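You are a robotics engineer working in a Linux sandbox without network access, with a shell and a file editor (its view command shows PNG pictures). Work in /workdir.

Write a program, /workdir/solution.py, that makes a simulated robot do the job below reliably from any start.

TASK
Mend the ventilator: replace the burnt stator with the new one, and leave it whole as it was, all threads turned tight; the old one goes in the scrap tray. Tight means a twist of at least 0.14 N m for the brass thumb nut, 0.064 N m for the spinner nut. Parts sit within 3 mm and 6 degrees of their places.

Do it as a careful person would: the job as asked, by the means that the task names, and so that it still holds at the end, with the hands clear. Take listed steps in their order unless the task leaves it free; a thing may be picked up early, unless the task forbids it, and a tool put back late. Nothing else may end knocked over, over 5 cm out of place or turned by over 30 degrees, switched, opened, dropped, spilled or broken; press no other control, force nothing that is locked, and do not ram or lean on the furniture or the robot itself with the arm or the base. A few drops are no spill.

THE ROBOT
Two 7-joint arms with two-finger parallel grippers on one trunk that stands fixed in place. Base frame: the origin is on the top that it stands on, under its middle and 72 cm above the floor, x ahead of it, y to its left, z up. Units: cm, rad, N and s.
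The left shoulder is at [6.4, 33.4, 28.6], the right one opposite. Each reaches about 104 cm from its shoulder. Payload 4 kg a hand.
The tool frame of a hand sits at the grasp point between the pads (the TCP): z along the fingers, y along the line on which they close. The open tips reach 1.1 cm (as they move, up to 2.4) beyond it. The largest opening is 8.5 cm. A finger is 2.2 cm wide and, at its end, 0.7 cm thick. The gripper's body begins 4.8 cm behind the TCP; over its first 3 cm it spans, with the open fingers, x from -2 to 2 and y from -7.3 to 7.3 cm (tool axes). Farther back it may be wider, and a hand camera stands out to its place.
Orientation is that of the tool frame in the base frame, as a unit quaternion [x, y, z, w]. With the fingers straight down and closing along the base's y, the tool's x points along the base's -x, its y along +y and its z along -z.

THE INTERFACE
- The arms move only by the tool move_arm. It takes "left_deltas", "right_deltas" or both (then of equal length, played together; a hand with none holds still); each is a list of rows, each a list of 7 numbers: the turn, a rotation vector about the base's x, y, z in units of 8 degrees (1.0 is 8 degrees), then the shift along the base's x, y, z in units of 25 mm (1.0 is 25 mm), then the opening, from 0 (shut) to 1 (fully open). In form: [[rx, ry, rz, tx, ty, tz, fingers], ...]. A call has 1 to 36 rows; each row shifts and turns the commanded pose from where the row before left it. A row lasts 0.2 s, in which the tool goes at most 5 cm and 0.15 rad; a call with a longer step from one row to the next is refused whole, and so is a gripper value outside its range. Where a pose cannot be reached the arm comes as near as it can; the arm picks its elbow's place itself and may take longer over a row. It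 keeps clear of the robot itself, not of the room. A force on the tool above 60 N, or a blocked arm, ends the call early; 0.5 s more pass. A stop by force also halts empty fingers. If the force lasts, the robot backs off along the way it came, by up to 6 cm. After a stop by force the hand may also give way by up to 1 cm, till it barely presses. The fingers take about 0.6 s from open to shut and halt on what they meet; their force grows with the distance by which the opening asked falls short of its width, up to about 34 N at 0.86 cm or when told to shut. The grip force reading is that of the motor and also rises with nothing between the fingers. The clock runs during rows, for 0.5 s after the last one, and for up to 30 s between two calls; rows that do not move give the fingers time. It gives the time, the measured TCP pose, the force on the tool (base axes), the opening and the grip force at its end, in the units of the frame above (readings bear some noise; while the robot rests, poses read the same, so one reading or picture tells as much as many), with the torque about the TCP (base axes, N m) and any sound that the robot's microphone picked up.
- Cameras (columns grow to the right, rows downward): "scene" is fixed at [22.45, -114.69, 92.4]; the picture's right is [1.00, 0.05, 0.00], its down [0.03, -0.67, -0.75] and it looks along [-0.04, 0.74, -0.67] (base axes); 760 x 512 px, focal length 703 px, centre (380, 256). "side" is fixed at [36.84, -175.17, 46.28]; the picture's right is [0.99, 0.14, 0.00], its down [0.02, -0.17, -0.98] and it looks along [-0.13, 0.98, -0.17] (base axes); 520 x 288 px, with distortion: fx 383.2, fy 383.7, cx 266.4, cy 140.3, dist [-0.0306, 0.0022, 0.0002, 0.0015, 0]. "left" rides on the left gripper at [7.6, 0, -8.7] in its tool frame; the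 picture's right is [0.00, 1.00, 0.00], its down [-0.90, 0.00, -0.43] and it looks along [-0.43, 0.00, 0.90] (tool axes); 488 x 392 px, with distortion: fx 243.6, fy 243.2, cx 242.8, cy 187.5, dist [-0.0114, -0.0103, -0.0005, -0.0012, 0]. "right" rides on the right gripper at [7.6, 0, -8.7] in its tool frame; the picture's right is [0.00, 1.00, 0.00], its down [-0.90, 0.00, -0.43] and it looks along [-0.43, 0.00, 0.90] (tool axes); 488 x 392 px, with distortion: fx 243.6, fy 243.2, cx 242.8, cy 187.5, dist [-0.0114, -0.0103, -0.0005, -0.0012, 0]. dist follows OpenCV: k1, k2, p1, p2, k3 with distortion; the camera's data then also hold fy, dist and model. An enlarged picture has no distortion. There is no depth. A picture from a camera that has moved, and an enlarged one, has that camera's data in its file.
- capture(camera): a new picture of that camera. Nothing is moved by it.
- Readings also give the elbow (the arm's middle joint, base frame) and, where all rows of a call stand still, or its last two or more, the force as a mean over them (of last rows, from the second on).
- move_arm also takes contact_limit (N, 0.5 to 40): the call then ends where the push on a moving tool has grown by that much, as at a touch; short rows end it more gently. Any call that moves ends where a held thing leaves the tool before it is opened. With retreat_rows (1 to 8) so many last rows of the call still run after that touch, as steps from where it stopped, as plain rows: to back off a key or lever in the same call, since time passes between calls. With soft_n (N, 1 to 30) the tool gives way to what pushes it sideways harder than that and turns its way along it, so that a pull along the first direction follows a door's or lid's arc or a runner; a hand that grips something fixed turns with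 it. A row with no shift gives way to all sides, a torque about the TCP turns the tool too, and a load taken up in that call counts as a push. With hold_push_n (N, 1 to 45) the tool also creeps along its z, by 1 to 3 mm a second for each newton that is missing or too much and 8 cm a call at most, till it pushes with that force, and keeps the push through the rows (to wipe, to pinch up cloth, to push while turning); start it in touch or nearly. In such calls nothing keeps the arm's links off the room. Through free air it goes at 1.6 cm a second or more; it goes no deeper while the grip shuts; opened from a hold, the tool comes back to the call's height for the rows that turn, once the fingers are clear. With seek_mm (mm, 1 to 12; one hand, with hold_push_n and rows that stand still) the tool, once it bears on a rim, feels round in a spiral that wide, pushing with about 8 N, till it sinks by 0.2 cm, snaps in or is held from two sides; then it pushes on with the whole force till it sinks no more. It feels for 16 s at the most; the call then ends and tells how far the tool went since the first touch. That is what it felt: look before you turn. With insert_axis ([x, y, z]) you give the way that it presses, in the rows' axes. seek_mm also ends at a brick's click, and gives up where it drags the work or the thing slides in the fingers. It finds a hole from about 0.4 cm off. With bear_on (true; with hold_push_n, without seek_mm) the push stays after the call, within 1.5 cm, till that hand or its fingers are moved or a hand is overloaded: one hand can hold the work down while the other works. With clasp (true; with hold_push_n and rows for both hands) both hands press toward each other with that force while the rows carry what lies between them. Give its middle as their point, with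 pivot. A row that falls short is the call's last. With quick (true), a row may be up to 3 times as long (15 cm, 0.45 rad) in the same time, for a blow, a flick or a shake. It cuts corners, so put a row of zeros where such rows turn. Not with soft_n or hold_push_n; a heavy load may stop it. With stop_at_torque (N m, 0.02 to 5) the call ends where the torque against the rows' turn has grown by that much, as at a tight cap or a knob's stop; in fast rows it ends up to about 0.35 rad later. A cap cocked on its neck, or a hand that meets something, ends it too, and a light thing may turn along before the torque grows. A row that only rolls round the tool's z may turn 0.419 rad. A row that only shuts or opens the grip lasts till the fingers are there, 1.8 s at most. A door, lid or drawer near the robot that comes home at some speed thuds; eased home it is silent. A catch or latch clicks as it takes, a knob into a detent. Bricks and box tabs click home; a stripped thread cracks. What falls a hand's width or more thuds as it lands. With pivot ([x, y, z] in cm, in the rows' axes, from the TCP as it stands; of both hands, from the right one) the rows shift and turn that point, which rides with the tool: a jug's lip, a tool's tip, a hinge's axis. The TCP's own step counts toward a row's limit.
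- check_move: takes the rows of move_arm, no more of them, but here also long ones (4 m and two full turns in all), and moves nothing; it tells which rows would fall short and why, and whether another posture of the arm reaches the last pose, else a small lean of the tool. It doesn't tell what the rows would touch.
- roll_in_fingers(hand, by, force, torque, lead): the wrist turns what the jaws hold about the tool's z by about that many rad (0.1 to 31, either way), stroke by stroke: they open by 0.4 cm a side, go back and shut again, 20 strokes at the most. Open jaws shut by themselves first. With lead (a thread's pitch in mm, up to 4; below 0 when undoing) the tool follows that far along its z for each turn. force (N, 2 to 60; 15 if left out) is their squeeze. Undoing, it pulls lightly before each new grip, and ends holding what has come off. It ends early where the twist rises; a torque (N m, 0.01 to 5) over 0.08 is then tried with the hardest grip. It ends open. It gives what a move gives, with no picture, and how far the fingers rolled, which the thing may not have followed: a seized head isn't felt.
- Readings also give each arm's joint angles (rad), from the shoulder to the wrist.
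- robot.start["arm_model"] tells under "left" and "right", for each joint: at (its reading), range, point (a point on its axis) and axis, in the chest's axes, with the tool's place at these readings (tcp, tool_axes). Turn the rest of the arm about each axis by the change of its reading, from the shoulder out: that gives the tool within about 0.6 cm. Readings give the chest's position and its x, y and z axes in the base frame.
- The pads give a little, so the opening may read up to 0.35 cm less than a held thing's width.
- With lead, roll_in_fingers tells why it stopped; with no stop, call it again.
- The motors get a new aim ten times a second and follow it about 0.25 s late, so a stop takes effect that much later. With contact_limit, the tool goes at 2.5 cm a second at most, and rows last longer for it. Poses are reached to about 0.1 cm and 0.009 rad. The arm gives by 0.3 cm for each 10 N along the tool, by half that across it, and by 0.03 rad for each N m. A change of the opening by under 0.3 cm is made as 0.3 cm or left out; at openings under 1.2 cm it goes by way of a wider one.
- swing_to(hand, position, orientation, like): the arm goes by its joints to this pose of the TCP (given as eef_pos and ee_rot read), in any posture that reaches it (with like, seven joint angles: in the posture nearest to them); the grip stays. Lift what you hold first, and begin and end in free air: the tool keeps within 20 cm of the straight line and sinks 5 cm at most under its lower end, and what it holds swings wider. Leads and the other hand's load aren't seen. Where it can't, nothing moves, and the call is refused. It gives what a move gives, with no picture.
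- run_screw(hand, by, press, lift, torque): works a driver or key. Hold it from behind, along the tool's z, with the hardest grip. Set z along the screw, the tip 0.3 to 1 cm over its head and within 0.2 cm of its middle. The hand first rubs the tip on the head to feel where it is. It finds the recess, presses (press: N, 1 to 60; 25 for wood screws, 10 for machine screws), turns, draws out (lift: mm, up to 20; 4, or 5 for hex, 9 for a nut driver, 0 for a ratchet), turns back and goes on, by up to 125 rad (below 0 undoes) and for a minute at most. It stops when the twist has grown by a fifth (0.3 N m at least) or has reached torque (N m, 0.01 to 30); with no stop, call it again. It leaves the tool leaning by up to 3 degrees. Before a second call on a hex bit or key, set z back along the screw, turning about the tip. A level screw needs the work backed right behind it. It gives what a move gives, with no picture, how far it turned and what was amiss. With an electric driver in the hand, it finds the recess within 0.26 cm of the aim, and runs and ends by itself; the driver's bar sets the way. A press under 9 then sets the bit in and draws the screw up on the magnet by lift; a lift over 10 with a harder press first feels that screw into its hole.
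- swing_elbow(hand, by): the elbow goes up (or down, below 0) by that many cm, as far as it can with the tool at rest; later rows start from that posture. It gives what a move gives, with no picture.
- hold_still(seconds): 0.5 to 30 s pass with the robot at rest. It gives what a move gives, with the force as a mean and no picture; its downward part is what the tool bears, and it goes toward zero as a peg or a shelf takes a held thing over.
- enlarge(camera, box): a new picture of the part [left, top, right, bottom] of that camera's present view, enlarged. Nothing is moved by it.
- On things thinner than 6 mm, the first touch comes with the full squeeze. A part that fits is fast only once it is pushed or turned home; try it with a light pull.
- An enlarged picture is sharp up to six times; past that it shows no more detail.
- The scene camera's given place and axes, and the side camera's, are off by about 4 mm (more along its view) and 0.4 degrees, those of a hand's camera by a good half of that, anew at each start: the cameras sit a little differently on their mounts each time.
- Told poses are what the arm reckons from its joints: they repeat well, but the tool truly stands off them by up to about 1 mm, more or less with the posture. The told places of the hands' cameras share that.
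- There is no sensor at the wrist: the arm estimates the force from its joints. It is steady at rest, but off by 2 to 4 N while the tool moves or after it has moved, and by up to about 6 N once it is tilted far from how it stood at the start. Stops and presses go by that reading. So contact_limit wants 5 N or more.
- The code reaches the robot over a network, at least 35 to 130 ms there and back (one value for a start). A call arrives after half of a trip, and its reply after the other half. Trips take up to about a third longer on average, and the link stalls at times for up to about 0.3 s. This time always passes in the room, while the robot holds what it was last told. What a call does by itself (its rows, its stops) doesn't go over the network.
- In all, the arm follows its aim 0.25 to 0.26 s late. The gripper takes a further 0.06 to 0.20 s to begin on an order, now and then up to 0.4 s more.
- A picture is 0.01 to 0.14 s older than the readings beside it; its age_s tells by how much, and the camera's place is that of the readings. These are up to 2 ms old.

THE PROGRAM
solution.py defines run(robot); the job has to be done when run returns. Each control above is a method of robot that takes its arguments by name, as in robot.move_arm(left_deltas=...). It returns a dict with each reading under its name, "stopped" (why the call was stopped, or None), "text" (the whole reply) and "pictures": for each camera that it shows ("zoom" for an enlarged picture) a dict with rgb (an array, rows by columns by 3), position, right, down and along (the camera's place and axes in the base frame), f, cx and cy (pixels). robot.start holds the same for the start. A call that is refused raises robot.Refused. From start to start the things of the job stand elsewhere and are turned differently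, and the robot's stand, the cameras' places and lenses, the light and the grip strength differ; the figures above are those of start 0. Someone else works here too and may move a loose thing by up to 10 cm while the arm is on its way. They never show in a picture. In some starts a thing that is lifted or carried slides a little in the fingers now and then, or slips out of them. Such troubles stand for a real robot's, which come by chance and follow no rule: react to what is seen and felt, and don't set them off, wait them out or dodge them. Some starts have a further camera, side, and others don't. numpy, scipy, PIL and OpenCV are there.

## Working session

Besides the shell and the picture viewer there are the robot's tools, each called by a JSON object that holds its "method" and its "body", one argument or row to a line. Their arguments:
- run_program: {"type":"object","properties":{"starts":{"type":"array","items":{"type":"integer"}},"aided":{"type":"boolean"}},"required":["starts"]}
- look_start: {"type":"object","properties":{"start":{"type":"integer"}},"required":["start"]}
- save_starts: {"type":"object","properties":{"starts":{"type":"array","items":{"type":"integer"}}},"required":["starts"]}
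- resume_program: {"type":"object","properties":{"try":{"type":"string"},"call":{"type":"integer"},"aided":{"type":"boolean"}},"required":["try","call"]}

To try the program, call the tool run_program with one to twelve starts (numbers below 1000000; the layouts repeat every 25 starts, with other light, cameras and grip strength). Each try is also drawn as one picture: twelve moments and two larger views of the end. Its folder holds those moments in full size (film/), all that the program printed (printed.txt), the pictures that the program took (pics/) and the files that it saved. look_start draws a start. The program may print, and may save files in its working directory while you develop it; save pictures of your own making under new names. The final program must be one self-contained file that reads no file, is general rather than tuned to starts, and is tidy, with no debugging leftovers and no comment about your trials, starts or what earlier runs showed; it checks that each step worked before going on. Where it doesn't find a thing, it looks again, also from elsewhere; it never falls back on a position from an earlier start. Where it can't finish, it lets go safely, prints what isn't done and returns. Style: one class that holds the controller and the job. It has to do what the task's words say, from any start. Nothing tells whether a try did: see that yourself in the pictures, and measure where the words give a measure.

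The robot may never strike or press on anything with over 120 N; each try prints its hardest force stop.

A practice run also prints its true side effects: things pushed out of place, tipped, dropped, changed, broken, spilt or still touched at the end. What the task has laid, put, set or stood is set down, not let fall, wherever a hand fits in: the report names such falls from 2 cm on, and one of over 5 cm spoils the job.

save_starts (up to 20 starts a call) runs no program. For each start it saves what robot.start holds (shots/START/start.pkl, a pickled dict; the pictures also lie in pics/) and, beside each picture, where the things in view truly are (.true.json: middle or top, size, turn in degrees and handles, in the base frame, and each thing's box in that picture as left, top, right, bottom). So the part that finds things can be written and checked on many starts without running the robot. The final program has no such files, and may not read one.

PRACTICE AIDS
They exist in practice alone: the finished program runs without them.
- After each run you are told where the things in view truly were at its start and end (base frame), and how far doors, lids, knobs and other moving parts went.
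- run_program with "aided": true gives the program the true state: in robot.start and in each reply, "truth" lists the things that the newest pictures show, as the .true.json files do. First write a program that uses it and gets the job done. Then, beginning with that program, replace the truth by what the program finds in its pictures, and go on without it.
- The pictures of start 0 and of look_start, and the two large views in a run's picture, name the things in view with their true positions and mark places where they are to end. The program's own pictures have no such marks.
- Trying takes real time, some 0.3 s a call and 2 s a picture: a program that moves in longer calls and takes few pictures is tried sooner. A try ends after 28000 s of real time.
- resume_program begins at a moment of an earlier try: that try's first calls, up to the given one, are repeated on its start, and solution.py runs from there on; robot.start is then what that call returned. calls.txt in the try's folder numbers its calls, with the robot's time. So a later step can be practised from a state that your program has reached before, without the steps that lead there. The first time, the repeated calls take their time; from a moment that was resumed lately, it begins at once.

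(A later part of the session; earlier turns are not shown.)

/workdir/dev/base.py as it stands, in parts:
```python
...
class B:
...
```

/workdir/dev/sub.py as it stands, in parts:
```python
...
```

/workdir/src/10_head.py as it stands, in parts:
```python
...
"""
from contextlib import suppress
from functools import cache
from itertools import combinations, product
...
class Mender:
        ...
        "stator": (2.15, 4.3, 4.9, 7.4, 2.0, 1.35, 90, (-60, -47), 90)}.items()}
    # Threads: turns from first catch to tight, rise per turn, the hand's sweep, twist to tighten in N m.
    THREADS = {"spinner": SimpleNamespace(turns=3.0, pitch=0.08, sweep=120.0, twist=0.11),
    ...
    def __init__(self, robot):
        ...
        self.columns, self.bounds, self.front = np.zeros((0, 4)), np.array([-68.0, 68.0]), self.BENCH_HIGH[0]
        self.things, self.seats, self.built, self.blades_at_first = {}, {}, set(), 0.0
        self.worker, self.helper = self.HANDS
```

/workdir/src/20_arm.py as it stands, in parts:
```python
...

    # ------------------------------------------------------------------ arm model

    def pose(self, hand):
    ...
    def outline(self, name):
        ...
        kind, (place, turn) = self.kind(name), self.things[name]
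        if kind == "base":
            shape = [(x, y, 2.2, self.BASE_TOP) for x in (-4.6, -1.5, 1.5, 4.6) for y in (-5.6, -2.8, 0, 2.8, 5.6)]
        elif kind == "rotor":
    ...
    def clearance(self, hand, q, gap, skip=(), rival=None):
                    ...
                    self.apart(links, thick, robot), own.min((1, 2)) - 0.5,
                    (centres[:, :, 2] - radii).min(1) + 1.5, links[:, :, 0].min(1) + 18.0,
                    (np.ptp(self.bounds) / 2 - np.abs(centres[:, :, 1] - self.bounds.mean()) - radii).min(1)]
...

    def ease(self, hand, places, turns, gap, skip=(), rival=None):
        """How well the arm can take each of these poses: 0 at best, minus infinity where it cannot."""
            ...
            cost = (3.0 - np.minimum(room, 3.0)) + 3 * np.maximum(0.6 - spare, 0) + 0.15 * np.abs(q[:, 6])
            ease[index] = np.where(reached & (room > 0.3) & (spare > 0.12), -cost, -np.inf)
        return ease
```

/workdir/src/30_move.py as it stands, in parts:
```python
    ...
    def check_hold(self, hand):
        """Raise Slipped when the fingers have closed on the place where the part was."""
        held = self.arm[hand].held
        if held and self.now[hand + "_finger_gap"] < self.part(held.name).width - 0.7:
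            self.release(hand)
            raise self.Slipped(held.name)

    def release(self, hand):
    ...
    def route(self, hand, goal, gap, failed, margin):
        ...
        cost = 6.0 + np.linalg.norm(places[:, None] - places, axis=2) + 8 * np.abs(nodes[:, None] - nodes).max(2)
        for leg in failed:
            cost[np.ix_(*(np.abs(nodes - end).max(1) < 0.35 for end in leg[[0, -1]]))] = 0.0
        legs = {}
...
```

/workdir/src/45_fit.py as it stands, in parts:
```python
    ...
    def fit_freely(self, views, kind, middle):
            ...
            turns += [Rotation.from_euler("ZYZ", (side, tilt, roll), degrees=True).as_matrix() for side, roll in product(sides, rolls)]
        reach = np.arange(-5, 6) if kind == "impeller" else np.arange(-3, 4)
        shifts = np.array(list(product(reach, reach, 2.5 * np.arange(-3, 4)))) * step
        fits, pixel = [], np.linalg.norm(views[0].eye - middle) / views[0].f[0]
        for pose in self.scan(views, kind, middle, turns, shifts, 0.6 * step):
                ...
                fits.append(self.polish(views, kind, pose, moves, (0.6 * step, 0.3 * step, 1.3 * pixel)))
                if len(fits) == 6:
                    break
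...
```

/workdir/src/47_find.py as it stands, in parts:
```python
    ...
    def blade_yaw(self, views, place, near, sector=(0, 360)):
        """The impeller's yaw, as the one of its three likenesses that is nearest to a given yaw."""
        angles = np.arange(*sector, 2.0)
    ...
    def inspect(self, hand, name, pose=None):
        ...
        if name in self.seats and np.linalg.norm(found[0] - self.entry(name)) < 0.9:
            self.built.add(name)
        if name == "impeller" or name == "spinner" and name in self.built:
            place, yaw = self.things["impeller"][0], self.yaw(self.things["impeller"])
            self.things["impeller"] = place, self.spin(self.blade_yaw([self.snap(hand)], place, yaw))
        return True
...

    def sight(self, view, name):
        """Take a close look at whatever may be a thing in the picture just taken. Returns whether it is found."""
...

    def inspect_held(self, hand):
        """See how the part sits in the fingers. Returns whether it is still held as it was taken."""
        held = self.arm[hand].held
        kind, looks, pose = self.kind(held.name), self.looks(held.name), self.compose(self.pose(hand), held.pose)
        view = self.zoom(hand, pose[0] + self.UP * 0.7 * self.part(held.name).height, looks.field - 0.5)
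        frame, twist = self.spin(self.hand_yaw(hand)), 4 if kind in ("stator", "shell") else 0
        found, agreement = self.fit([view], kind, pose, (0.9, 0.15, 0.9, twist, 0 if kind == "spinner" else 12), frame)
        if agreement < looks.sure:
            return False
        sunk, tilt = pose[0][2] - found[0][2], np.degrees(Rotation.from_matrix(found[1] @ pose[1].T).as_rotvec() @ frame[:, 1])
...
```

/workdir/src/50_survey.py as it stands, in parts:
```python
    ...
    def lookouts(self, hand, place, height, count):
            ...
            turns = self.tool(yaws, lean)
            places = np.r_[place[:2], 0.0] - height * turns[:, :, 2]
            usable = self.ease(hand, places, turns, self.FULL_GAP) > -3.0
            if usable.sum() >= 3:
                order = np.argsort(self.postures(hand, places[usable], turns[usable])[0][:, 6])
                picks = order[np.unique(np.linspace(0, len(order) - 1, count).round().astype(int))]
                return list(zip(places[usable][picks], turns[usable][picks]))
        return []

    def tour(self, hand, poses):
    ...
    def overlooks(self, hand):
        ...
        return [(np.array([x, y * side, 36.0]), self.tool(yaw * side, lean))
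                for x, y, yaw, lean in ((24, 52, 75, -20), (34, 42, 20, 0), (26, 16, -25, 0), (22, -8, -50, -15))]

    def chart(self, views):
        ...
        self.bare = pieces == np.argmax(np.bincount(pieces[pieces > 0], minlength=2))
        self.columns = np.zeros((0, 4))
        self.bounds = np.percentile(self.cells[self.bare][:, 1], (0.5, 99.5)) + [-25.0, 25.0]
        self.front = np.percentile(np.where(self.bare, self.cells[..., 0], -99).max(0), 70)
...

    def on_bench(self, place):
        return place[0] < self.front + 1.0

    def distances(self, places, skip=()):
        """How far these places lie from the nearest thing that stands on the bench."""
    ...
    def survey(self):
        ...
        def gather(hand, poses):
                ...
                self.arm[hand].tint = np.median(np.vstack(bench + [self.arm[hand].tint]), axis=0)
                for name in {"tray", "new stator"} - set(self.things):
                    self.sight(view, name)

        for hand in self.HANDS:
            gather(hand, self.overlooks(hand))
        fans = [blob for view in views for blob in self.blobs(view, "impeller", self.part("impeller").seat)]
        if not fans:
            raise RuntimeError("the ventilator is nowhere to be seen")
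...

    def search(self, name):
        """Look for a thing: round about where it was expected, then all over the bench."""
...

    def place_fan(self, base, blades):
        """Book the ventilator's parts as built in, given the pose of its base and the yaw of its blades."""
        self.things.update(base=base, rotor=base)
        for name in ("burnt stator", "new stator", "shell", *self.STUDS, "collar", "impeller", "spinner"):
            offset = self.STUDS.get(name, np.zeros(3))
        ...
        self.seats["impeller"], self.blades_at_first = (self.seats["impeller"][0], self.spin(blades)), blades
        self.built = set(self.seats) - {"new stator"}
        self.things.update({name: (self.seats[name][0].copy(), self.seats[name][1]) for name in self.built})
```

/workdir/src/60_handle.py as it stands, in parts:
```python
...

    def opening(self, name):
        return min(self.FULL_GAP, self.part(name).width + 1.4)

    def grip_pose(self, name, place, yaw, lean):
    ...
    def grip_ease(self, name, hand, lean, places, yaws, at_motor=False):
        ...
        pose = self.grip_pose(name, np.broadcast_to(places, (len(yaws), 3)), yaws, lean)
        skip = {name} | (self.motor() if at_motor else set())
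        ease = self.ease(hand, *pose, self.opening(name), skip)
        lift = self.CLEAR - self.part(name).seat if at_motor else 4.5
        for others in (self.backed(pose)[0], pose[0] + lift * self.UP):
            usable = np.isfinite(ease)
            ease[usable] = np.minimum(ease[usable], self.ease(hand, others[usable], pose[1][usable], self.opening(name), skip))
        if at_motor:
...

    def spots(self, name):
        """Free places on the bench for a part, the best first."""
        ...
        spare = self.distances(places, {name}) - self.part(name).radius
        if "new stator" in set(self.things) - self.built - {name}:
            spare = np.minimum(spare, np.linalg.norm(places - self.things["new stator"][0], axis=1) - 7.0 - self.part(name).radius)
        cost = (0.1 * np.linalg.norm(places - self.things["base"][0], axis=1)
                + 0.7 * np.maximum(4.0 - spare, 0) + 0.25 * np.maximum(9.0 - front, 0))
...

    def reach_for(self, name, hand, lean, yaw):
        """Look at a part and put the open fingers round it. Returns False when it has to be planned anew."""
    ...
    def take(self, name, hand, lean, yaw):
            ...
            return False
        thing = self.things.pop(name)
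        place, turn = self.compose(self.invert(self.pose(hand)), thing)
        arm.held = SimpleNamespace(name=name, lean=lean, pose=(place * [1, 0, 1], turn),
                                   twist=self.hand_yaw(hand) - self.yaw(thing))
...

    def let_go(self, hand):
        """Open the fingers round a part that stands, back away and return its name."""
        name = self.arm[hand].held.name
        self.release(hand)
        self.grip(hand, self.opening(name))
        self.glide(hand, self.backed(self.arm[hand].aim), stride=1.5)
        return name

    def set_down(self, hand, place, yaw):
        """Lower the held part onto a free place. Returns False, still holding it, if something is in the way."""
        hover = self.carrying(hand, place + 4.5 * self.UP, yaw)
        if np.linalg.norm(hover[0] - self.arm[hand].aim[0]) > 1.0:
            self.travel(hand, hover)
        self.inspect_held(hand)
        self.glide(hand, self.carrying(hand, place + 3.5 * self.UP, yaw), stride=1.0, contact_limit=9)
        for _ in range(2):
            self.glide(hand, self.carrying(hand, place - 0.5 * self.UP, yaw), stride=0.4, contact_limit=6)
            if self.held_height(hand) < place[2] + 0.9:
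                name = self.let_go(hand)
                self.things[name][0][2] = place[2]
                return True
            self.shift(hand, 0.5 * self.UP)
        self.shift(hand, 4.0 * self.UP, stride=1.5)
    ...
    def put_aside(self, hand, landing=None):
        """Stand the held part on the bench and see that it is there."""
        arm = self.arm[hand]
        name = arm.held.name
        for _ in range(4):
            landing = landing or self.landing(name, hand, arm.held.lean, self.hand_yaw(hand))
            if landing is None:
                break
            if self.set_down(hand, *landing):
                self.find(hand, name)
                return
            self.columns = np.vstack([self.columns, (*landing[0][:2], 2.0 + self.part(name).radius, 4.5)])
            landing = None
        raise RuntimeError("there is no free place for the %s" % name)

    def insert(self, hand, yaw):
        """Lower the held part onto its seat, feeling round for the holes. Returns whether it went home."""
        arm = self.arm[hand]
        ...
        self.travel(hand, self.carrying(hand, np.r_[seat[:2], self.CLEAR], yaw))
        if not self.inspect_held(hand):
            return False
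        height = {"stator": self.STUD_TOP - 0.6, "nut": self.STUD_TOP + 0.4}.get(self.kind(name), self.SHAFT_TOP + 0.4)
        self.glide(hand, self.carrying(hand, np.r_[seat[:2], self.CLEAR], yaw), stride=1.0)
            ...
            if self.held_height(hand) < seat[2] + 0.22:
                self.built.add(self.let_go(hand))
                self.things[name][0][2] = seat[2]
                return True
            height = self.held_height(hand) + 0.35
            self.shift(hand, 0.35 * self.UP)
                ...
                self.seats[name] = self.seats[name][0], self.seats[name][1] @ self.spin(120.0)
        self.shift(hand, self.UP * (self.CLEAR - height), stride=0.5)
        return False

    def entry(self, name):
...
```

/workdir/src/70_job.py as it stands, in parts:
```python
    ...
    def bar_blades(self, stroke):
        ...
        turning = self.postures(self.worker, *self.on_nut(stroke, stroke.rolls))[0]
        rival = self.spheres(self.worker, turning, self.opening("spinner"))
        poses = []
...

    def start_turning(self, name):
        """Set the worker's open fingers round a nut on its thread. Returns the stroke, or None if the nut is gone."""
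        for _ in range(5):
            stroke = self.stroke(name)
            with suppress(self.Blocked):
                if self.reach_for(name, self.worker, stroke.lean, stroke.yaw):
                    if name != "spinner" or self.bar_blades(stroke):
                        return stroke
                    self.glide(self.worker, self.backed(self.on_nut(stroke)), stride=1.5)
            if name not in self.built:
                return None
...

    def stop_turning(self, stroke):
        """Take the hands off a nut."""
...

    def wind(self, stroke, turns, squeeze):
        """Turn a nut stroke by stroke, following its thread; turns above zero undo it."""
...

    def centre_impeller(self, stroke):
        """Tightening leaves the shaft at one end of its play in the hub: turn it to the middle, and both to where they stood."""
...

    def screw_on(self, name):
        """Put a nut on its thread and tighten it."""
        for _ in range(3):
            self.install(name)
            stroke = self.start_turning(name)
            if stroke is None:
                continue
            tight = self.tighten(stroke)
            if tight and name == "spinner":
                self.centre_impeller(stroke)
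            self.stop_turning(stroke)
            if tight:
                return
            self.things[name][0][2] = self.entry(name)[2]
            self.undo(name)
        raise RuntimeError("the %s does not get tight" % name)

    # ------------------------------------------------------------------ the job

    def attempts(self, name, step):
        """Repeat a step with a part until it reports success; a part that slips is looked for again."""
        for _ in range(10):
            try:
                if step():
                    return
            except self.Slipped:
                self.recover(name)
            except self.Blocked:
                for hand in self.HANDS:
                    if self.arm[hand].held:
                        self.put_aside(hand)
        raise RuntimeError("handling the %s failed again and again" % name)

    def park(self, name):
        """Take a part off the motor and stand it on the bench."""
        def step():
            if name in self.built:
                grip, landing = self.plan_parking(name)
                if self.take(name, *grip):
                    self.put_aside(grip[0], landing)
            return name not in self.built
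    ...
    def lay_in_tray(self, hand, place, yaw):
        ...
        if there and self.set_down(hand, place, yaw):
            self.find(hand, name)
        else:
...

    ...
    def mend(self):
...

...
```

```bash
cd /workdir/dev; cp -r ../src src_bak4; cat > ed1.py <<'EOF'
from sub import sub
# head
sub('10','from contextlib import suppress\n','from collections import Counter\nfrom contextlib import suppress\n')
sub('10','''    # Threads: turns''','''    STACK = ("shell", "second nut", "first nut", "collar", "impeller", "spinner")
    # Holds on a part that lies anyhow: height on its axis, width, the bearings along which the fingers
    # may close (none: along the axis) and how far they may point off the axis.
    HOLDS = {"spinner": [(0.65, 3.2, range(0, 180, 3), 180), (1.1, 2.3, (), 180)],
             "impeller": [(2.9, 3.96, range(0, 180, 3), 20)],
             "collar": [(0.7, 2.12, range(0, 180, 3), 180), (0.7, 1.4, (), 180)],
             "nut": [(1.25, 2.2, range(0, 180, 3), 180), (0.9, 1.8, (), 180)],
             "shell": [(2.9, 2.12, range(0, 180, 3), 20), (1.1, 7.36, range(-6, 99, 3), 180)],
             "stator": [(2.2, 7.4, (0, 90), 180)]}
    # Threads: turns''')
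sub('10','''        self.things, self.seats, self.built, self.blades_at_first = {}, {}, set(), 0.0
''','''        self.things, self.seats, self.blades_at_first = {}, {}, 0.0
        # Parts on their seats, nuts that may hold on their threads, nuts tightened, parts not known to stand well.
        self.built, self.fast, self.tight, self.lost, self.scrapped = set(), set(), set(), [], False
''')
# arm
sub('20','''    # ------------------------------------------------------------------ arm model
''','''    def middle(self, name, pose):
        return pose[0] + pose[1][:, 2] * self.part(name).height / 2

    def depth(self, name, tilt):
        """How far a tilted part reaches below its middle, at the most."""
        part = self.part(name)
        return abs(np.cos(np.radians(tilt))) * part.height / 2 + abs(np.sin(np.radians(tilt))) * part.radius

    @staticmethod
    def tilt(pose):
        return float(np.degrees(np.arccos(np.clip(pose[1][2, 2], -1, 1))))

    def bulk(self, name, pose):
        """A part at a pose as spheres: their centres and their radii."""
        part = self.part(name)
        ring = [self.heading(angle) * (part.radius - part.height / 2) for angle in range(0, 360, 24)]
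        return self.middle(name, pose) + (ring + [np.zeros(3)]) @ pose[1].T, np.full(len(ring) + 1, part.height / 2)

    # ------------------------------------------------------------------ arm model
''')
sub('20','''        held = self.arm[hand].held
        part = self.part(held.name)
        ring = [self.heading(angle) * (part.radius - part.height / 2) for angle in range(0, 360, 24)]
        balls = held.pose[0] + (np.array(ring + [np.zeros(3)]) + self.UP * part.height / 2) @ held.pose[1].T
        place, turn = self.chain(hand, q)[:2]
        return place[:, None] + balls @ turn.transpose(0, 2, 1), np.full(len(balls), part.height / 2)
''','''        held = self.arm[hand].held
        centres, radii = self.bulk(held.name, held.pose)
        place, turn = self.chain(hand, q)[:2]
        return place[:, None] + centres @ turn.transpose(0, 2, 1), radii
''')
sub('20','''        if kind == "base":
            shape =''','''        if turn[2, 2] < 0.999:
            centres, radii = self.bulk(name, (place, turn))
            return np.c_[centres[:, :2], radii, centres[:, 2] + radii]
        if kind == "base":
            shape =''')
sub('20','links[:, :, 0].min(1) + 18.0','links[:, :, 0].min(1) + 12.0')
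sub('20','''    def ease(self, hand, places, turns, gap, skip=(), rival=None):''','''    def ease(self, hand, places, turns, gap, skip=(), rival=None, margin=0.3):''')
sub('20','reached & (room > 0.3) &','reached & (room > margin) &')
# move
sub('30','''        """Raise Slipped when the fingers have closed on the place where the part was."""
        held = self.arm[hand].held
        if held and self.now[hand + "_finger_gap"] < self.part(held.name).width - 0.7:
            self.release(hand)
            raise self.Slipped(held.name)
''','''        """When the fingers have closed on the place where the part was, open them, rise and raise Slipped."""
        held = self.arm[hand].held
        if held and self.now[hand + "_finger_gap"] < held.width - 0.7:
            self.release(hand)
            self.lose(held.name)
            self.things[held.name][0][2] = 0.0
            self.grip(hand, self.opening(held.width))
            self.shift(hand, 6.0 * self.UP, stride=1.5)
            raise self.Slipped(held.name)

    def lose(self, name):
        """Note that a part has to be looked for and may have to be righted."""
        self.built.discard(name)
        self.lost = [other for other in self.lost if other != name] + [name]
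''')
sub('30','''        for leg in failed:
            cost[''','''        if self.arm[hand].held:
            cost += 3.0 * np.maximum(places[:, 0] - self.front + 6.0, 0) + np.maximum(places[:, 2] - 20.0, 0)
        for leg in failed:
            cost[''')
# fit
sub('45','''        reach = np.arange(-5, 6) if kind == "impeller" else np.arange(-3, 4)
        shifts = np.array(list(product(reach, reach, 2.5 * np.arange(-3, 4)))) * step
''','''        reach = range(-10, 11) if kind == "impeller" else range(-3, 4)
        shifts = np.array(list(product(reach, reach, 2.5 * np.arange(-4, 5)))) * step
''')
sub('45','if len(fits) == 6:','if len(fits) == (6 if part.radius > 2.0 else 24):')
# find
s=open('/workdir/src/47_find.py').read()
a=s.index('    def sight(self'); b=s.index('    def inspect_held')
s=s[:a]+'''    def guesses(self, views, name, heights):
        """The likeliest places of a thing's colour at these heights, leaving out its twin."""
        kind = self.kind(name)
        twins = [pose[0] for other, pose in self.things.items() if other != name and self.kind(other) == kind]
        places = [np.array(place) for _, place in self.blobs(views, name, heights)]
        return [place for place in places if place[0] < self.front + 1.0
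                and all(np.linalg.norm((place - twin)[:2]) > 1.0 + self.PARTS[kind].radius / 2 for twin in twins)][:3]

    def sight(self, view, name):
        """Look closely at whatever may be a thing upright on the bench in the picture just taken. Returns whether it is found."""
        turn = self.things[name][1] if name in self.things else np.eye(3)
        return any(self.inspect(view.hand, name, (place * [1, 1, 0], turn))
                   for place in self.guesses([view], name, [self.looks(name).level]))

'''+s[b:]
s=s.replace("if agreement < looks.sure:","if agreement < 0.85 * looks.sure:")
open('/workdir/src/47_find.py','w').write(s)
# survey
sub('50','''            places = np.r_[place[:2], 0.0] - height * turns[:, :, 2]
            usable = self.ease(hand, places, turns, self.FULL_GAP) > -3.0
            if usable.sum() >= 3:
                order = np.argsort(self.postures(hand, places[usable], turns[usable])[0][:, 6])
                picks = order[np.unique(np.linspace(0, len(order) - 1, count).round().astype(int))]
                return list(zip(places[usable][picks], turns[usable][picks]))
        return []
''','''            places = place - height * turns[:, :, 2]
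            usable = np.flatnonzero(self.ease(hand, places, turns, self.FULL_GAP) > -3.0)
            if len(usable) >= 4:
                wrist = self.postures(hand, places[usable], turns[usable])[0][:, 6]
                order = [usable[index] for index in np.argsort(wrist) if abs(wrist[index]) < 2.3]
                if len(order) >= 4:
                    picks = [order[round(index)] for index in np.linspace(0, len(order) - 1, count)]
                    return list(zip(places[picks], turns[picks]))
        return []

    def vantage(self, place, height, count):
        """The hand that is the better placed to look at a place, and its lookouts."""
        for hand in sorted(self.HANDS, key=lambda hand: abs(np.linalg.norm(self.arm[hand].points[0] - place) - 42.0)):
            if poses := self.lookouts(hand, place, height, count):
                break
        return hand, poses
''')
sub('50','(24, 52, 75, -20)','(28, 55, 75, -20)')
sub('50','''    def on_bench(self, place):
        return place[0] < self.front + 1.0

''','')
sub('50','''        fans = [blob for view in views for blob in self.blobs(view, "impeller", self.part("impeller").seat)]
''','''        blades = self.part("impeller").seat + self.looks("impeller").level
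        fans = [blob for view in views for blob in self.blobs([view], "impeller", [blades])]
''')
sub('50','''        for name in {"tray", "new stator"} - set(self.things):
            self.search(name)
        self.chart(views)
''','''        for name in {"tray", "new stator"} - set(self.things):
            self.search(name)
        self.chart(views)
''')
s=open('/workdir/src/50_survey.py').read()
a=s.index('    def search(self'); b=s.index('    def place_fan')
s=s[:a]+'''    def look_round(self, name, place):
        """Look for a thing round a place. Returns whether it is found, or None where no hand can look."""
        if name not in self.lost:
            hand, poses = self.vantage(place, 22.0, 3)
            return any(self.sight(view, name) for view in self.tour(hand, poses)) if poses else None
        hand, poses = self.vantage(place, 20.0 + self.part(name).radius, 4)
        if views := list(self.tour(hand, poses)):
            return any(self.examine(name, point) for point in self.guesses(views, name, np.arange(0.8, 17.0, 1.2)))
        return None

    def search(self, name):
        """Look for a thing where it was expected, then farther and farther away."""
        expected = self.things.get(name, self.things["base"])[0] * [1, 1, 0]
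        places, covered = self.cells[::16, ::16][self.bare[::16, ::16]], []
        if self.look_round(name, expected):
            return
        for place in places[np.argsort(np.linalg.norm(places - expected, axis=1))]:
            if all(np.linalg.norm(place - other) > 18.0 for other in covered):
                found = self.look_round(name, place)
                if found:
                    return
                if found is not None:
                    covered.append(place)
        raise RuntimeError("the %s is nowhere to be seen" % name)

'''+s[b:]
s=s.replace('''        self.built = set(self.seats) - {"new stator"}
''','''        self.built, self.fast = {"burnt stator", *self.STACK}, {"spinner", *self.STUDS}
''').replace('for name in ("burnt stator", "new stator", "shell", *self.STUDS, "collar", "impeller", "spinner"):','for name in ("burnt stator", "new stator", *self.STACK):')
open('/workdir/src/50_survey.py','w').write(s)

# handle
sub('60','''    def opening(self, name):
        return min(self.FULL_GAP, self.part(name).width + 1.4)
''','''    def opening(self, width):
        return min(self.FULL_GAP, width + 1.4)
''')
sub('60','''        skip = {name} | (self.motor() if at_motor else set())
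        ease = self.ease(hand, *pose, self.opening(name), skip)
''','''        gap, skip = self.opening(self.part(name).width), {name} | (self.motor() if at_motor else set())
        ease = self.ease(hand, *pose, gap, skip)
''')
sub('60','others[usable], pose[1][usable], self.opening(name), skip))','others[usable], pose[1][usable], gap, skip))')
sub('60','''    def spots(self, name):''','''    def graspable(self, name):
        """Whether a hand can take an upright part from where it stands on the bench."""
        return any(len(self.grips(name, *way)[0]) for way in self.ways(name, False))

    def spots(self, name):''')
sub('60','''        if "new stator" in set(self.things) - self.built - {name}:
            spare = np.minimum(spare, np.linalg.norm(places - self.things["new stator"][0], axis=1) - 7.0 - self.part(name).radius)
''','''        for other in {"new stator", *self.lost} & set(self.things) - self.built - {name}:
            spare = np.minimum(spare, np.linalg.norm((places - self.things[other][0])[:, :2], axis=1) - 7.0 - self.part(name).radius)
''')
s=open('/workdir/src/60_handle.py').read()
a=s.index('    def reach_for(self'); b=s.index('        thing = self.things.pop(name)')
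s=s[:a]+'''    def close_in(self, hand, pose, leeway=0.0):
        """Lower the open fingers to a pose, or to a touch within a leeway of it. Returns False after backing out."""
        arm = self.arm[hand]
        start, near = arm.aim, (0.4 * pose[0] + 0.6 * self.backed(pose)[0], pose[1])
        if not self.reaches(hand, [near, pose]):
            arm.barred.append(pose)
        elif self.glide(hand, near) and self.glide(hand, pose, stride=0.5, contact_limit=9):
            self.settle(hand, pose)
            return True
        elif np.linalg.norm(arm.aim[0] - pose[0]) < leeway:
            self.shift(hand, 0.1 * self.UP)
            return True
        self.glide(hand, start, stride=2.0)
        return False

    def pinch(self, hand, width, leeway=0.25):
        """Close the fingers on something of this width. Returns False after letting go and backing out."""
        if abs(self.grip(hand, max(width - 1.2, 0.0)) - width + 0.05) < leeway:
            return True
        self.grip(hand, self.opening(width))
        self.glide(hand, self.backed(self.arm[hand].aim), stride=2.0)
        return False

    def reach_for(self, name, hand, lean, yaw):
        """Look at a part and put the open fingers round it. Returns False when it has to be planned anew."""
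        self.rest(self.other(hand))
        expected = self.things[name]
        self.travel(hand, self.backed(self.grip_pose(name, expected[0], yaw, lean)), self.opening(self.part(name).width))
        if not self.inspect(hand, name):
            if name in self.built or not self.sight(self.snap(hand), name):
                self.lose(name)
            return False
        turned = self.wrap(self.yaw(self.things[name]) - self.yaw(expected))
        if np.linalg.norm(self.things[name][0] - expected[0]) > 0.9 or abs(turned) > 8:
            return False
        return self.close_in(hand, self.grip_pose(name, self.things[name][0], yaw + turned, lean))

    def take(self, name, hand, lean, yaw):
        """Grip a part and lift it clear. Returns whether the hand has it."""
        arm, width = self.arm[hand], self.part(name).width
        if not self.reach_for(name, hand, lean, yaw):
            return False
        if not self.pinch(hand, width):
            self.lose(name)
            return False
'''+s[b:]
open('/workdir/src/60_handle.py','w').write(s)
sub('60','arm.held = SimpleNamespace(name=name, lean=lean, pose','arm.held = SimpleNamespace(name=name, width=width, lean=lean, pose')
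sub('60','''    def let_go(self, hand):
        """Open the fingers round a part that stands, back away and return its name."""
        name = self.arm[hand].held.name
        self.release(hand)
        self.grip(hand, self.opening(name))
        self.glide(hand, self.backed(self.arm[hand].aim), stride=1.5)
        return name
''','''    def let_go(self, hand, height):
        """Open the fingers round a part that stands at this height, back away and see that it stays."""
        held = self.arm[hand].held
        self.release(hand)
        self.things[held.name][0][2] = height
        self.grip(hand, self.opening(held.width))
        self.glide(hand, self.backed(self.arm[hand].aim), stride=1.5)
        if held.name in self.lost or not self.inspect(hand, held.name):
            self.lose(held.name)
''')
sub('60','''        hover = self.carrying(hand, place + 4.5 * self.UP, yaw)
        if np.linalg.norm(hover[0] - self.arm[hand].aim[0]) > 1.0:
            self.travel(hand, hover)
        self.inspect_held(hand)
        self.glide(hand, self.carrying(hand, place + 3.5 * self.UP, yaw), stride=1.0, contact_limit=9)
        for _ in range(2):
            self.glide(hand, self.carrying(hand, place - 0.5 * self.UP, yaw), stride=0.4, contact_limit=6)
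            if self.held_height(hand) < place[2] + 0.9:
                name = self.let_go(hand)
                self.things[name][0][2] = place[2]
                return True
''','''        arm = self.arm[hand]
        name, hover = arm.held.name, self.carrying(hand, place + 4.5 * self.UP, yaw)
        if np.linalg.norm(hover[0] - arm.aim[0]) > 1.0 or np.abs(hover[1] - arm.aim[1]).max() > 0.1:
            self.travel(hand, hover)
        if name in self.lost or not self.inspect_held(hand):
            self.lose(name)
        leeway = 2.2 if name in self.lost else 0.9
        self.glide(hand, self.carrying(hand, place + 3.5 * self.UP, yaw), stride=1.0, contact_limit=9)
        for _ in range(2):
            self.glide(hand, self.carrying(hand, place - 0.6 * leeway * self.UP, yaw), stride=0.4, contact_limit=6)
            if self.held_height(hand) < place[2] + leeway:
                self.let_go(hand, place[2])
                return True
''')
sub('60','''        """Stand the held part on the bench and see that it is there."""''','''        """Stand the held part on the bench."""''')
sub('60','''                self.find(hand, name)
                return
            self.columns''','''                return
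            self.columns''')
sub('60','''        """Lower the held part onto its seat, feeling round for the holes. Returns whether it went home."""''','''        """Lower the held part onto its seat, feeling round for the holes; if it does not go home, it stays in the hand."""''')
sub('60','''        if not self.inspect_held(hand):
            return False
        height =''','''        if not self.inspect_held(hand):
            return
        height =''')
sub('60','''                self.built.add(self.let_go(hand))
                self.things[name][0][2] = seat[2]
                return True
''','''                self.built.add(name)
                self.let_go(hand, seat[2])
                return
''')
sub('60','''        self.shift(hand, self.UP * (self.CLEAR - height), stride=0.5)
        return False
''','''        self.shift(hand, self.UP * (self.CLEAR - height), stride=0.5)
''')
EOF
python3 ed1.py
cat > ../src/65_fallen.py <<'EOF'
    # ------------------------------------------------------------------ fallen parts

    def examine(self, name, point):
        """Look closely at a point from several sides and book a lost part that lies there. Returns whether it does."""
        part, looks = self.part(name), self.looks(name)
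        hand, poses = self.vantage(point, 15.0 + part.radius, 4)
        views = [self.zoom(hand, point, max(looks.field, 0.8 * part.radius) + 0.5) for _ in self.tour(hand, poses)]
        shares = [self.share(view, name, (point - looks.level * self.UP, np.eye(3))) for view in views]
        views = [view for view, share in zip(views, shares) if share > max(0.1, 0.5 * max(shares))]
        if len(views) < 2:
            return False
        pose, agreement = self.fit_freely(views, self.kind(name), point)
        if agreement < looks.sure:
            return False
        if self.tilt(pose) < 25.0:
            square = part.period in (90, 180)
            turn = self.spin(self.yaw(pose)) if square else self.seats[name][1]
            place = self.middle(name, pose) - self.UP * part.height / 2
            upright, as_upright = self.fit(views, self.kind(name), (place, turn), (0.5, 0.5, 0.9, 6 * square))
            if as_upright > 0.92 * agreement:
                pose = upright
                if name == "impeller":
                    pose = pose[0], self.spin(self.blade_yaw(views, pose[0], self.yaw(self.things[name])))
        self.things[name] = pose
        if self.tilt(pose) < 0.1 and self.stands_well(name):
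            self.lost.remove(name)
        return True

    def stands_well(self, name):
        """Whether an upright part is home on its seat or stands free on the bench; if so, its height is put right."""
        place, seat = self.things[name][0], self.seats[name][0]
        seated = np.linalg.norm((place - seat)[:2]) < 0.6
        height = np.clip(place[2], seat[2], self.entry(name)[2]) if seated else self.support(place)
        if abs(place[2] - height) > 0.55:
            return False
        place[2] = height
        if seated:
            self.built.add(name)
            self.fast |= {name} & {"spinner", *self.STUDS}
        return seated or name == "burnt stator" and self.in_tray(name) or height == 0.0 and self.graspable(name)

    def rescues(self, name):
        """Grips for a part that lies anyhow, the best first, each with the lean that then rights it most and the tilt left."""
        pose, yaws, found = self.things[name], np.arange(0, 360, 6.0), []
        middle = self.middle(name, pose)
        floor = max(self.support(middle), middle[2] - self.depth(name, self.tilt(pose))) + 0.12
        for (level, width, sides, slant), lean in product(self.HOLDS[self.kind(name)], range(-60, 46, 15)):
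            turns, slope = self.tool(yaws, lean), abs(np.sin(np.radians(lean)))
            lines = np.array([self.heading(side) for side in sides] or [self.UP]) @ pose[1].T
            askew = np.degrees(np.arccos(np.minimum(np.abs(turns[:, :, 1] @ lines.T).max(1), 1.0)))
            axis = pose[1][:, 2] @ turns
            righting = np.degrees(np.arctan2(-axis[:, 0], -axis[:, 2])) if sides else np.zeros(len(yaws))
            final = np.clip(righting, -50.0, 45.0)
            left = np.abs(righting - final) if sides else np.full(len(yaws), 90.0)
            beyond = 0.45 - 1.1 * np.abs(np.sin(np.radians(righting))) * (slant < 90)
            tips = pose[0] + level * pose[1][:, 2] + beyond[:, None] * turns[:, :, 2]
            # A pad that would touch the floor is slid up along its edge, and then raised.
            lack = np.maximum(floor + 1.1 * slope - tips[:, 2], 0)[:, None]
            slide = np.minimum(lack / slope, 0.8) if lean else 0.0
            places = (tips + slide * np.sign(turns[:, 2:, 0]) * turns[:, :, 0] + (lack - slide * slope) * self.UP
                      - self.tip(width) * turns[:, :, 2])
            cost = left / 12 + askew / 3 + abs(lean) / 40 + np.abs(final) / 60 + 3.0 * (not sides)
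            index = np.flatnonzero((askew < 16.0) & (np.abs(righting) <= slant))
            for hand in self.HANDS:
                grips, gap = (places[index], turns[index]), self.opening(width)
                ease = np.minimum(self.ease(hand, *grips, gap, {name}, margin=-0.6), self.ease(hand, *self.backed(grips), gap))
                found += [SimpleNamespace(rating=rating - cost[i], hand=hand, pose=(places[i], turns[i]), yaw=yaws[i],
                                          width=width, lean=final[i], left=left[i])
                          for i, rating in zip(index, ease) if np.isfinite(rating)]
        return sorted(found, key=lambda grip: -grip.rating)

    def plan_rescue(self, name):
        """The best grip for a part that lies anyhow, with the part's pose in the righted hand and a landing; or None."""
        tried = set()
        for grip in self.rescues(name):
            if (grip.hand, round(grip.lean / 20)) in tried:
                continue
            tried.add((grip.hand, round(grip.lean / 20)))
            righted = self.compose((np.zeros(3), self.tool(0.0, grip.lean)), self.compose(self.invert(grip.pose), self.things[name]))

            def onward(places, yaws, toward=self.bearing(righted[1][:, 2])):
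                return np.any([self.grip_ease(name, hand, lean, places, yaws + toward + 180.0 * (lean < 0)) > -2.5
                               for hand in self.HANDS for lean in (45, -45)], axis=0)

            if landing := self.landing(name, grip.hand, grip.lean, grip.yaw, onward if grip.left > 25.0 else None):
                return grip, righted, landing
        return None

    def stand_up(self, name, grip, righted, landing):
        """Take a part from where it lies, turn it upright as far as the hand can, and set it on a free place."""
        hand, arm, lean = grip.hand, self.arm[grip.hand], np.radians(grip.lean)
        self.rest(self.other(hand))
        self.travel(hand, self.backed(grip.pose), self.opening(grip.width))
        if not (self.close_in(hand, grip.pose, 0.6) and self.pinch(hand, grip.width, 0.4)):
            arm.barred.append(grip.pose)
            return
        pose, foot = self.things.pop(name), self.middle(name, righted)
        foot[2] = min(foot[2] - self.depth(name, grip.left), -self.tip(grip.width) * np.cos(lean) - 1.1 * abs(np.sin(lean)))
        arm.held = SimpleNamespace(name=name, width=grip.width, lean=grip.lean, twist=0.0,
                                   pose=self.compose((np.zeros(3), self.tool(0.0, grip.lean).T), (foot, np.eye(3))))
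        middle, rise = self.middle(name, pose), 5.0
        if np.linalg.norm((middle - self.things["base"][0])[:2]) < 3.0 + self.part(name).radius:
            rise = max(rise, min(self.CLEAR - middle[2] + self.depth(name, self.tilt(pose)), 13.0))
        if self.shift(hand, rise * self.UP, stride=0.4, contact_limit=25):
            self.put_aside(hand, landing)
        else:
            arm.barred.append(grip.pose)
            self.glide(hand, grip.pose, stride=0.4, contact_limit=9)
            self.let_go(hand, 0.0)

    def regain(self, name):
        """Find a lost part and, unless it stands well, stand it on the bench; a part that is in the way is moved first."""
        self.free_blades()
        covered = name == "spinner" and "impeller" in self.built
        if not covered:
            self.search(name)
        elif not self.look_round(name, self.things[name][0] * [1, 1, 0]):
            return self.park("impeller")
        if name not in self.lost:
            return None
        if plan := self.plan_rescue(name):
            return self.stand_up(name, *plan)
        loose = {"new stator", *self.STACK} - self.built - {name} | ({"impeller"} if covered else set())
        room = {other: np.linalg.norm((self.things[other][0] - self.things[name][0])[:2]) - self.part(other).radius for other in loose}
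        if min(room.values(), default=np.inf) > 6.0 + self.part(name).radius:
            raise RuntimeError("no hand can get at the %s" % name)
        return self.park(min(room, key=room.get))

EOF
cat > ed2.py <<'EOF'
from sub import sub
sub('70','self.spheres(self.worker, turning, self.opening("spinner"))','self.spheres(self.worker, turning, self.opening(self.part("spinner").width))')
s=open('/workdir/src/70_job.py').read()
a=s.index('    def start_turning'); b=s.index('    def stop_turning')
s=s[:a]+'''    def start_turning(self, name):
        """Set the worker's open fingers round a nut on its thread. Returns the stroke, or None if they did not get there."""
        stroke = self.stroke(name)
        if self.reach_for(name, self.worker, stroke.lean, stroke.yaw):
            if name != "spinner" or self.bar_blades(stroke):
                return stroke
            self.glide(self.worker, self.backed(self.on_nut(stroke)), stride=1.5)
        return None

'''+s[b:]
a=s.index('    def wind('); b=s.index('    def centre_impeller')
s=s[:a]+'''    def engaged(self, name):
        """By how many turns a nut is on its thread."""
        return (self.entry(name)[2] - self.things[name][0][2]) / self.THREADS[self.kind(name)].pitch

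    def wind(self, stroke, turns, squeeze):
        """Turn a nut stroke by stroke, following its thread; turns above zero undo it. Returns False if the hand is stopped."""
        name, rolls = stroke.name, stroke.rolls * np.sign(turns)
        width, place = self.part(name).width, self.things[name][0]
        self.glide(self.worker, self.on_nut(stroke, rolls[0]), gap=width + 0.7)
        for _ in range(int(np.ceil(abs(turns) * 360 / (np.ptp(stroke.rolls) - 3.0)))):
            steps = [(*self.on_nut(stroke, roll), width - squeeze) for roll in rolls]
            steps.append((*steps[-1][:2], width + 0.7))
            rise = self.THREADS[self.kind(name)].pitch * (rolls[-1] - rolls[0]) / 360
            place[2] = np.clip(place[2] + rise, self.seats[name][0][2], self.entry(name)[2])
            if not self.play(self.worker, steps + [(*self.on_nut(stroke, roll), width + 0.7) for roll in rolls[-2::-1]]):
                self.grip(self.worker, width + 0.7)
                return False
        return True

    def comes_off(self, stroke):
        """Try a nut with a light pull and leave it where it was."""
        hand, width = self.worker, self.part(stroke.name).width
        self.glide(hand, self.on_nut(stroke), gap=width + 0.7)
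        self.grip(hand, width - 1.0)
        free = self.shift(hand, 0.6 * self.UP, stride=0.1, contact_limit=6)
        missing = self.now[hand + "_finger_gap"] < width - 0.6
        if not missing:
            self.glide(hand, self.on_nut(stroke), stride=0.2)
        self.grip(hand, width + 0.7)
        return free or missing

    def undo(self, name):
        """Unscrew a nut until it yields to a light pull."""
        if stroke := self.start_turning(name):
            for extra in (0.3, 0.7, 1.5, 3.0):
                if not self.wind(stroke, self.engaged(name) + extra, 0.6):
                    break
                if self.comes_off(stroke):
                    self.fast.discard(name)
                    break
            self.stop_turning(stroke)

    def tighten(self, stroke):
        """Turn a nut until the twist has risen. Returns whether it is tight."""
        hand, name = self.worker, stroke.name
        for _ in range(14):
            self.glide(hand, self.on_nut(stroke, stroke.rolls[-1] - 3.0), gap=self.part(name).width + 0.7)
            self.now = self.robot.roll_in_fingers(hand=hand, by=float(np.radians(min(86.0, np.ptp(stroke.rolls) - 6.0))),
                                                  force=15.0, torque=self.THREADS[self.kind(name)].twist)
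            self.arm[hand].aim, self.arm[hand].gap = self.pose(hand), self.now[hand + "_finger_gap"]
            if "torque asked for" in (self.now["stopped"] or ""):
                self.things[name][0][2] = self.seats[name][0][2]
                return not self.comes_off(stroke)
        return False

'''+s[b:]
a=s.index('    def screw_on('); b=s.index('    def give_up')
s=s[:a]+'''    def screw_on(self, name):
        """Run a nut down its thread and tighten it; one that does not get tight is taken off for a new start."""
        if stroke := self.start_turning(name):
            self.fast.add(name)
            turns = self.THREADS[self.kind(name)].turns - (0.5 if name == "spinner" else 0.0)
            wound = self.wind(stroke, min(self.engaged(name) - turns, 0.0), 0.4)
            if wound and self.tighten(stroke):
                self.tight.add(name)
                if name == "spinner":
                    self.centre_impeller(stroke)
            self.stop_turning(stroke)
            if wound and name not in self.tight:
                self.undo(name)
                if name in self.built - self.fast:
                    self.park(name)

    # ------------------------------------------------------------------ the job

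    def park(self, name, onward=None):
        """Take a part off the motor, or from where it stands, and stand it on a free place."""
        self.things.pop("room for the " + name, None)
        if name not in self.built and (name in self.lost or not self.graspable(name)):
            self.lose(name)
            return
        grip, landing = self.plan_parking(name, onward)
        if self.take(name, *grip):
            self.put_aside(grip[0], landing)

    def in_tray(self, name):
        return np.abs(self.compose(self.invert(self.things["tray"]), self.things[name])[0]).max() < 2.8

    def scrap(self, name):
        """Stand a part in the tray."""
        self.search("tray")
        place, turn = self.things["tray"]
        plan = self.plan_carry(name, (place + self.UP * self.TRAY_FLOOR, turn), self.ways(name, name in self.built), False)
        if plan is None:
            self.scrapped = self.in_tray(name)
            if not self.scrapped:
                self.park(name)
        elif self.take(name, *plan[0]):
            hand, (goal, yaw) = plan[0][0], plan[1]
            self.travel(hand, self.carrying(hand, goal + 4.5 * self.UP, yaw))
            view = self.snap(hand)
            there = self.tray_as_booked(view) or self.sight(view, "tray") and np.linalg.norm(self.things["tray"][0] - place) < 1.0
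            self.scrapped = there and self.set_down(hand, goal, yaw) and self.in_tray(name) and name not in self.lost

    def install(self, name):
        """Fetch a part from the bench and seat it on the motor."""
        plan = self.plan_carry(name, self.seats[name], self.ways(name), True)
        if plan is None:
            self.park(name, self.onward(name))
            return
        (hand, lean, yaw), (place, end_yaw) = plan
        self.rest(self.other(hand))
        self.travel(hand, self.backed(self.grip_pose(name, place, end_yaw, lean)), self.opening(self.part(name).width))
        self.inspect_seat(hand, name)
        if self.take(name, hand, lean, yaw):
            missing = self.yaw(self.seats[name]) - end_yaw + self.arm[hand].held.twist
            self.insert(hand, end_yaw + self.wrap(missing, self.part(name).period))

    def next_step(self):
        """The step that is due, as a method and its argument; None when the job is done."""
        for hand, arm in self.arm.items():
            if arm.held:
                return self.put_aside, hand
        if self.lost:
            return self.regain, self.lost[-1]
        for name in reversed(self.STACK):
            if name in self.built and "burnt stator" in self.built:
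                return self.undo if name in self.fast else self.park, name
        if not self.scrapped:
            return self.scrap, "burnt stator"
        for name in ("new stator", *self.STACK):
            if name not in self.built:
                return self.install, name
            if self.kind(name) in self.THREADS and name not in self.tight:
                return self.screw_on, name
        return None

    def mend(self):
        """The whole job; a step that has not worked is due again."""
        self.survey()
        for name in ("impeller", "shell"):
            self.things["room for the " + name] = self.plan_parking(name)[1][0], np.eye(3)
        visits = Counter()
        while step := self.next_step():
            stage = frozenset(self.built), len(self.fast), len(self.tight), self.scrapped
            if not visits[stage]:
                for arm in self.arm.values():
                    arm.barred.clear()
            visits[stage] += 1
            if visits[stage] > 20:
                raise RuntimeError("the step %s (%s) fails again and again" % (step[0].__name__, step[1]))
            with suppress(self.Slipped, self.Blocked):
                step[0](step[1])
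        for hand in self.HANDS:
            self.rest(hand)

'''+s[b:]
open('/workdir/src/70_job.py','w').write(s)
EOF
python3 ed2.py; cat ../src/*.py > /tmp/all.py; python3 -m pyflakes /tmp/all.py; grep -n "opening(\|self.find(\|on_bench\|recover" /tmp/all.py | cut -c1-170
```

```text
424:            self.grip(hand, self.opening(held.width))
682:        return ndimage.binary_opening(ndimage.binary_closing(near, iterations=2), iterations=2).astype(np.float32)
1037:        pieces = ndimage.label(ndimage.binary_opening(bare, iterations=2))[0]
1147:    def opening(self, width):
1163:        gap, skip = self.opening(self.part(name).width), {name} | (self.motor() if at_motor else set())
1274:        self.grip(hand, self.opening(width))
1282:        self.travel(hand, self.backed(self.grip_pose(name, expected[0], yaw, lean)), self.opening(self.part(name).width))
1328:        self.grip(hand, self.opening(held.width))
1468:                grips, gap = (places[index], turns[index]), self.opening(width)
1496:        self.travel(hand, self.backed(grip.pose), self.opening(grip.width))
1560:        rival = self.spheres(self.worker, turning, self.opening(self.part("spinner").width))
1739:        self.travel(hand, self.backed(self.grip_pose(name, place, end_yaw, lean)), self.opening(self.part(name).width))
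python3.13: No module named pyflakes
```

```bash
cd /workdir; wc -l src/*; cat src/*.py > /tmp/all.py; python3 -c "import ast;ast.parse(open('/tmp/all.py').read());print('ok')"; cat > dev/lint.py <<'EOF'
"names used as self.X but never defined, methods never used, unused imports"
import ast,glob,re
src=''.join(open(f).read() for f in sorted(glob.glob('/workdir/src/*.py'))); t=ast.parse(src)
cls=[n for n in t.body if isinstance(n,ast.ClassDef)][0]
defs={n.name:n for n in cls.body if isinstance(n,(ast.FunctionDef,ast.ClassDef))}; consts=set()
for n in cls.body:
    if isinstance(n,ast.Assign): consts|={x.id for tg in n.targets for x in ast.walk(tg) if isinstance(x,ast.Name)}
used={};stored=set()
for n in ast.walk(t):
    if isinstance(n,ast.Attribute) and isinstance(n.value,ast.Name) and n.value.id in('self','cls','mender','Mender'):
        (stored.add(n.attr) if isinstance(n.ctx,ast.Store) else used.setdefault(n.attr,0))
print('undefined',set(used)-set(defs)-consts-stored); print('unused',(set(defs)|consts|stored)-set(used)-{'__init__'})
for n in ast.walk(t):
    if isinstance(n,ast.Call) and isinstance(n.func,ast.Attribute) and isinstance(n.func.value,ast.Name) and n.func.value.id in('self','cls') and isinstance(defs.get(n.func.attr),ast.FunctionDef):
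        f=defs[n.func.attr]; a=f.args; k=len(a.args)-(0 if any(getattr(d,'id','')=='staticmethod' for d in f.decorator_list) else 1)
        if any(isinstance(x,ast.Starred) for x in n.args): continue
        if len(n.args)>k and not a.vararg or len(n.args)+len(n.keywords)<k-len(a.defaults): print('arity',n.func.attr,n.lineno)
for n in t.body:
    if isinstance(n,(ast.Import,ast.ImportFrom)):
        for al in n.names:
            if len(re.findall(r'\b%s\b'%(al.asname or al.name),src))<2: print('import',al.name)
print('longest',max(map(len,src.split('\n'))),'lines',src.count('\n'))
EOF
python3 dev/lint.py
```

```text
   126 src/10_head.py
   244 src/20_arm.py
   227 src/30_move.py
   118 src/40_see.py
   142 src/45_fit.py
   133 src/47_find.py
   150 src/50_survey.py
   263 src/60_handle.py
   128 src/65_fallen.py
   272 src/70_job.py
  1803 total
ok
undefined set()
unused {'CAMERA_AT'}
longest 135 lines 1803
```

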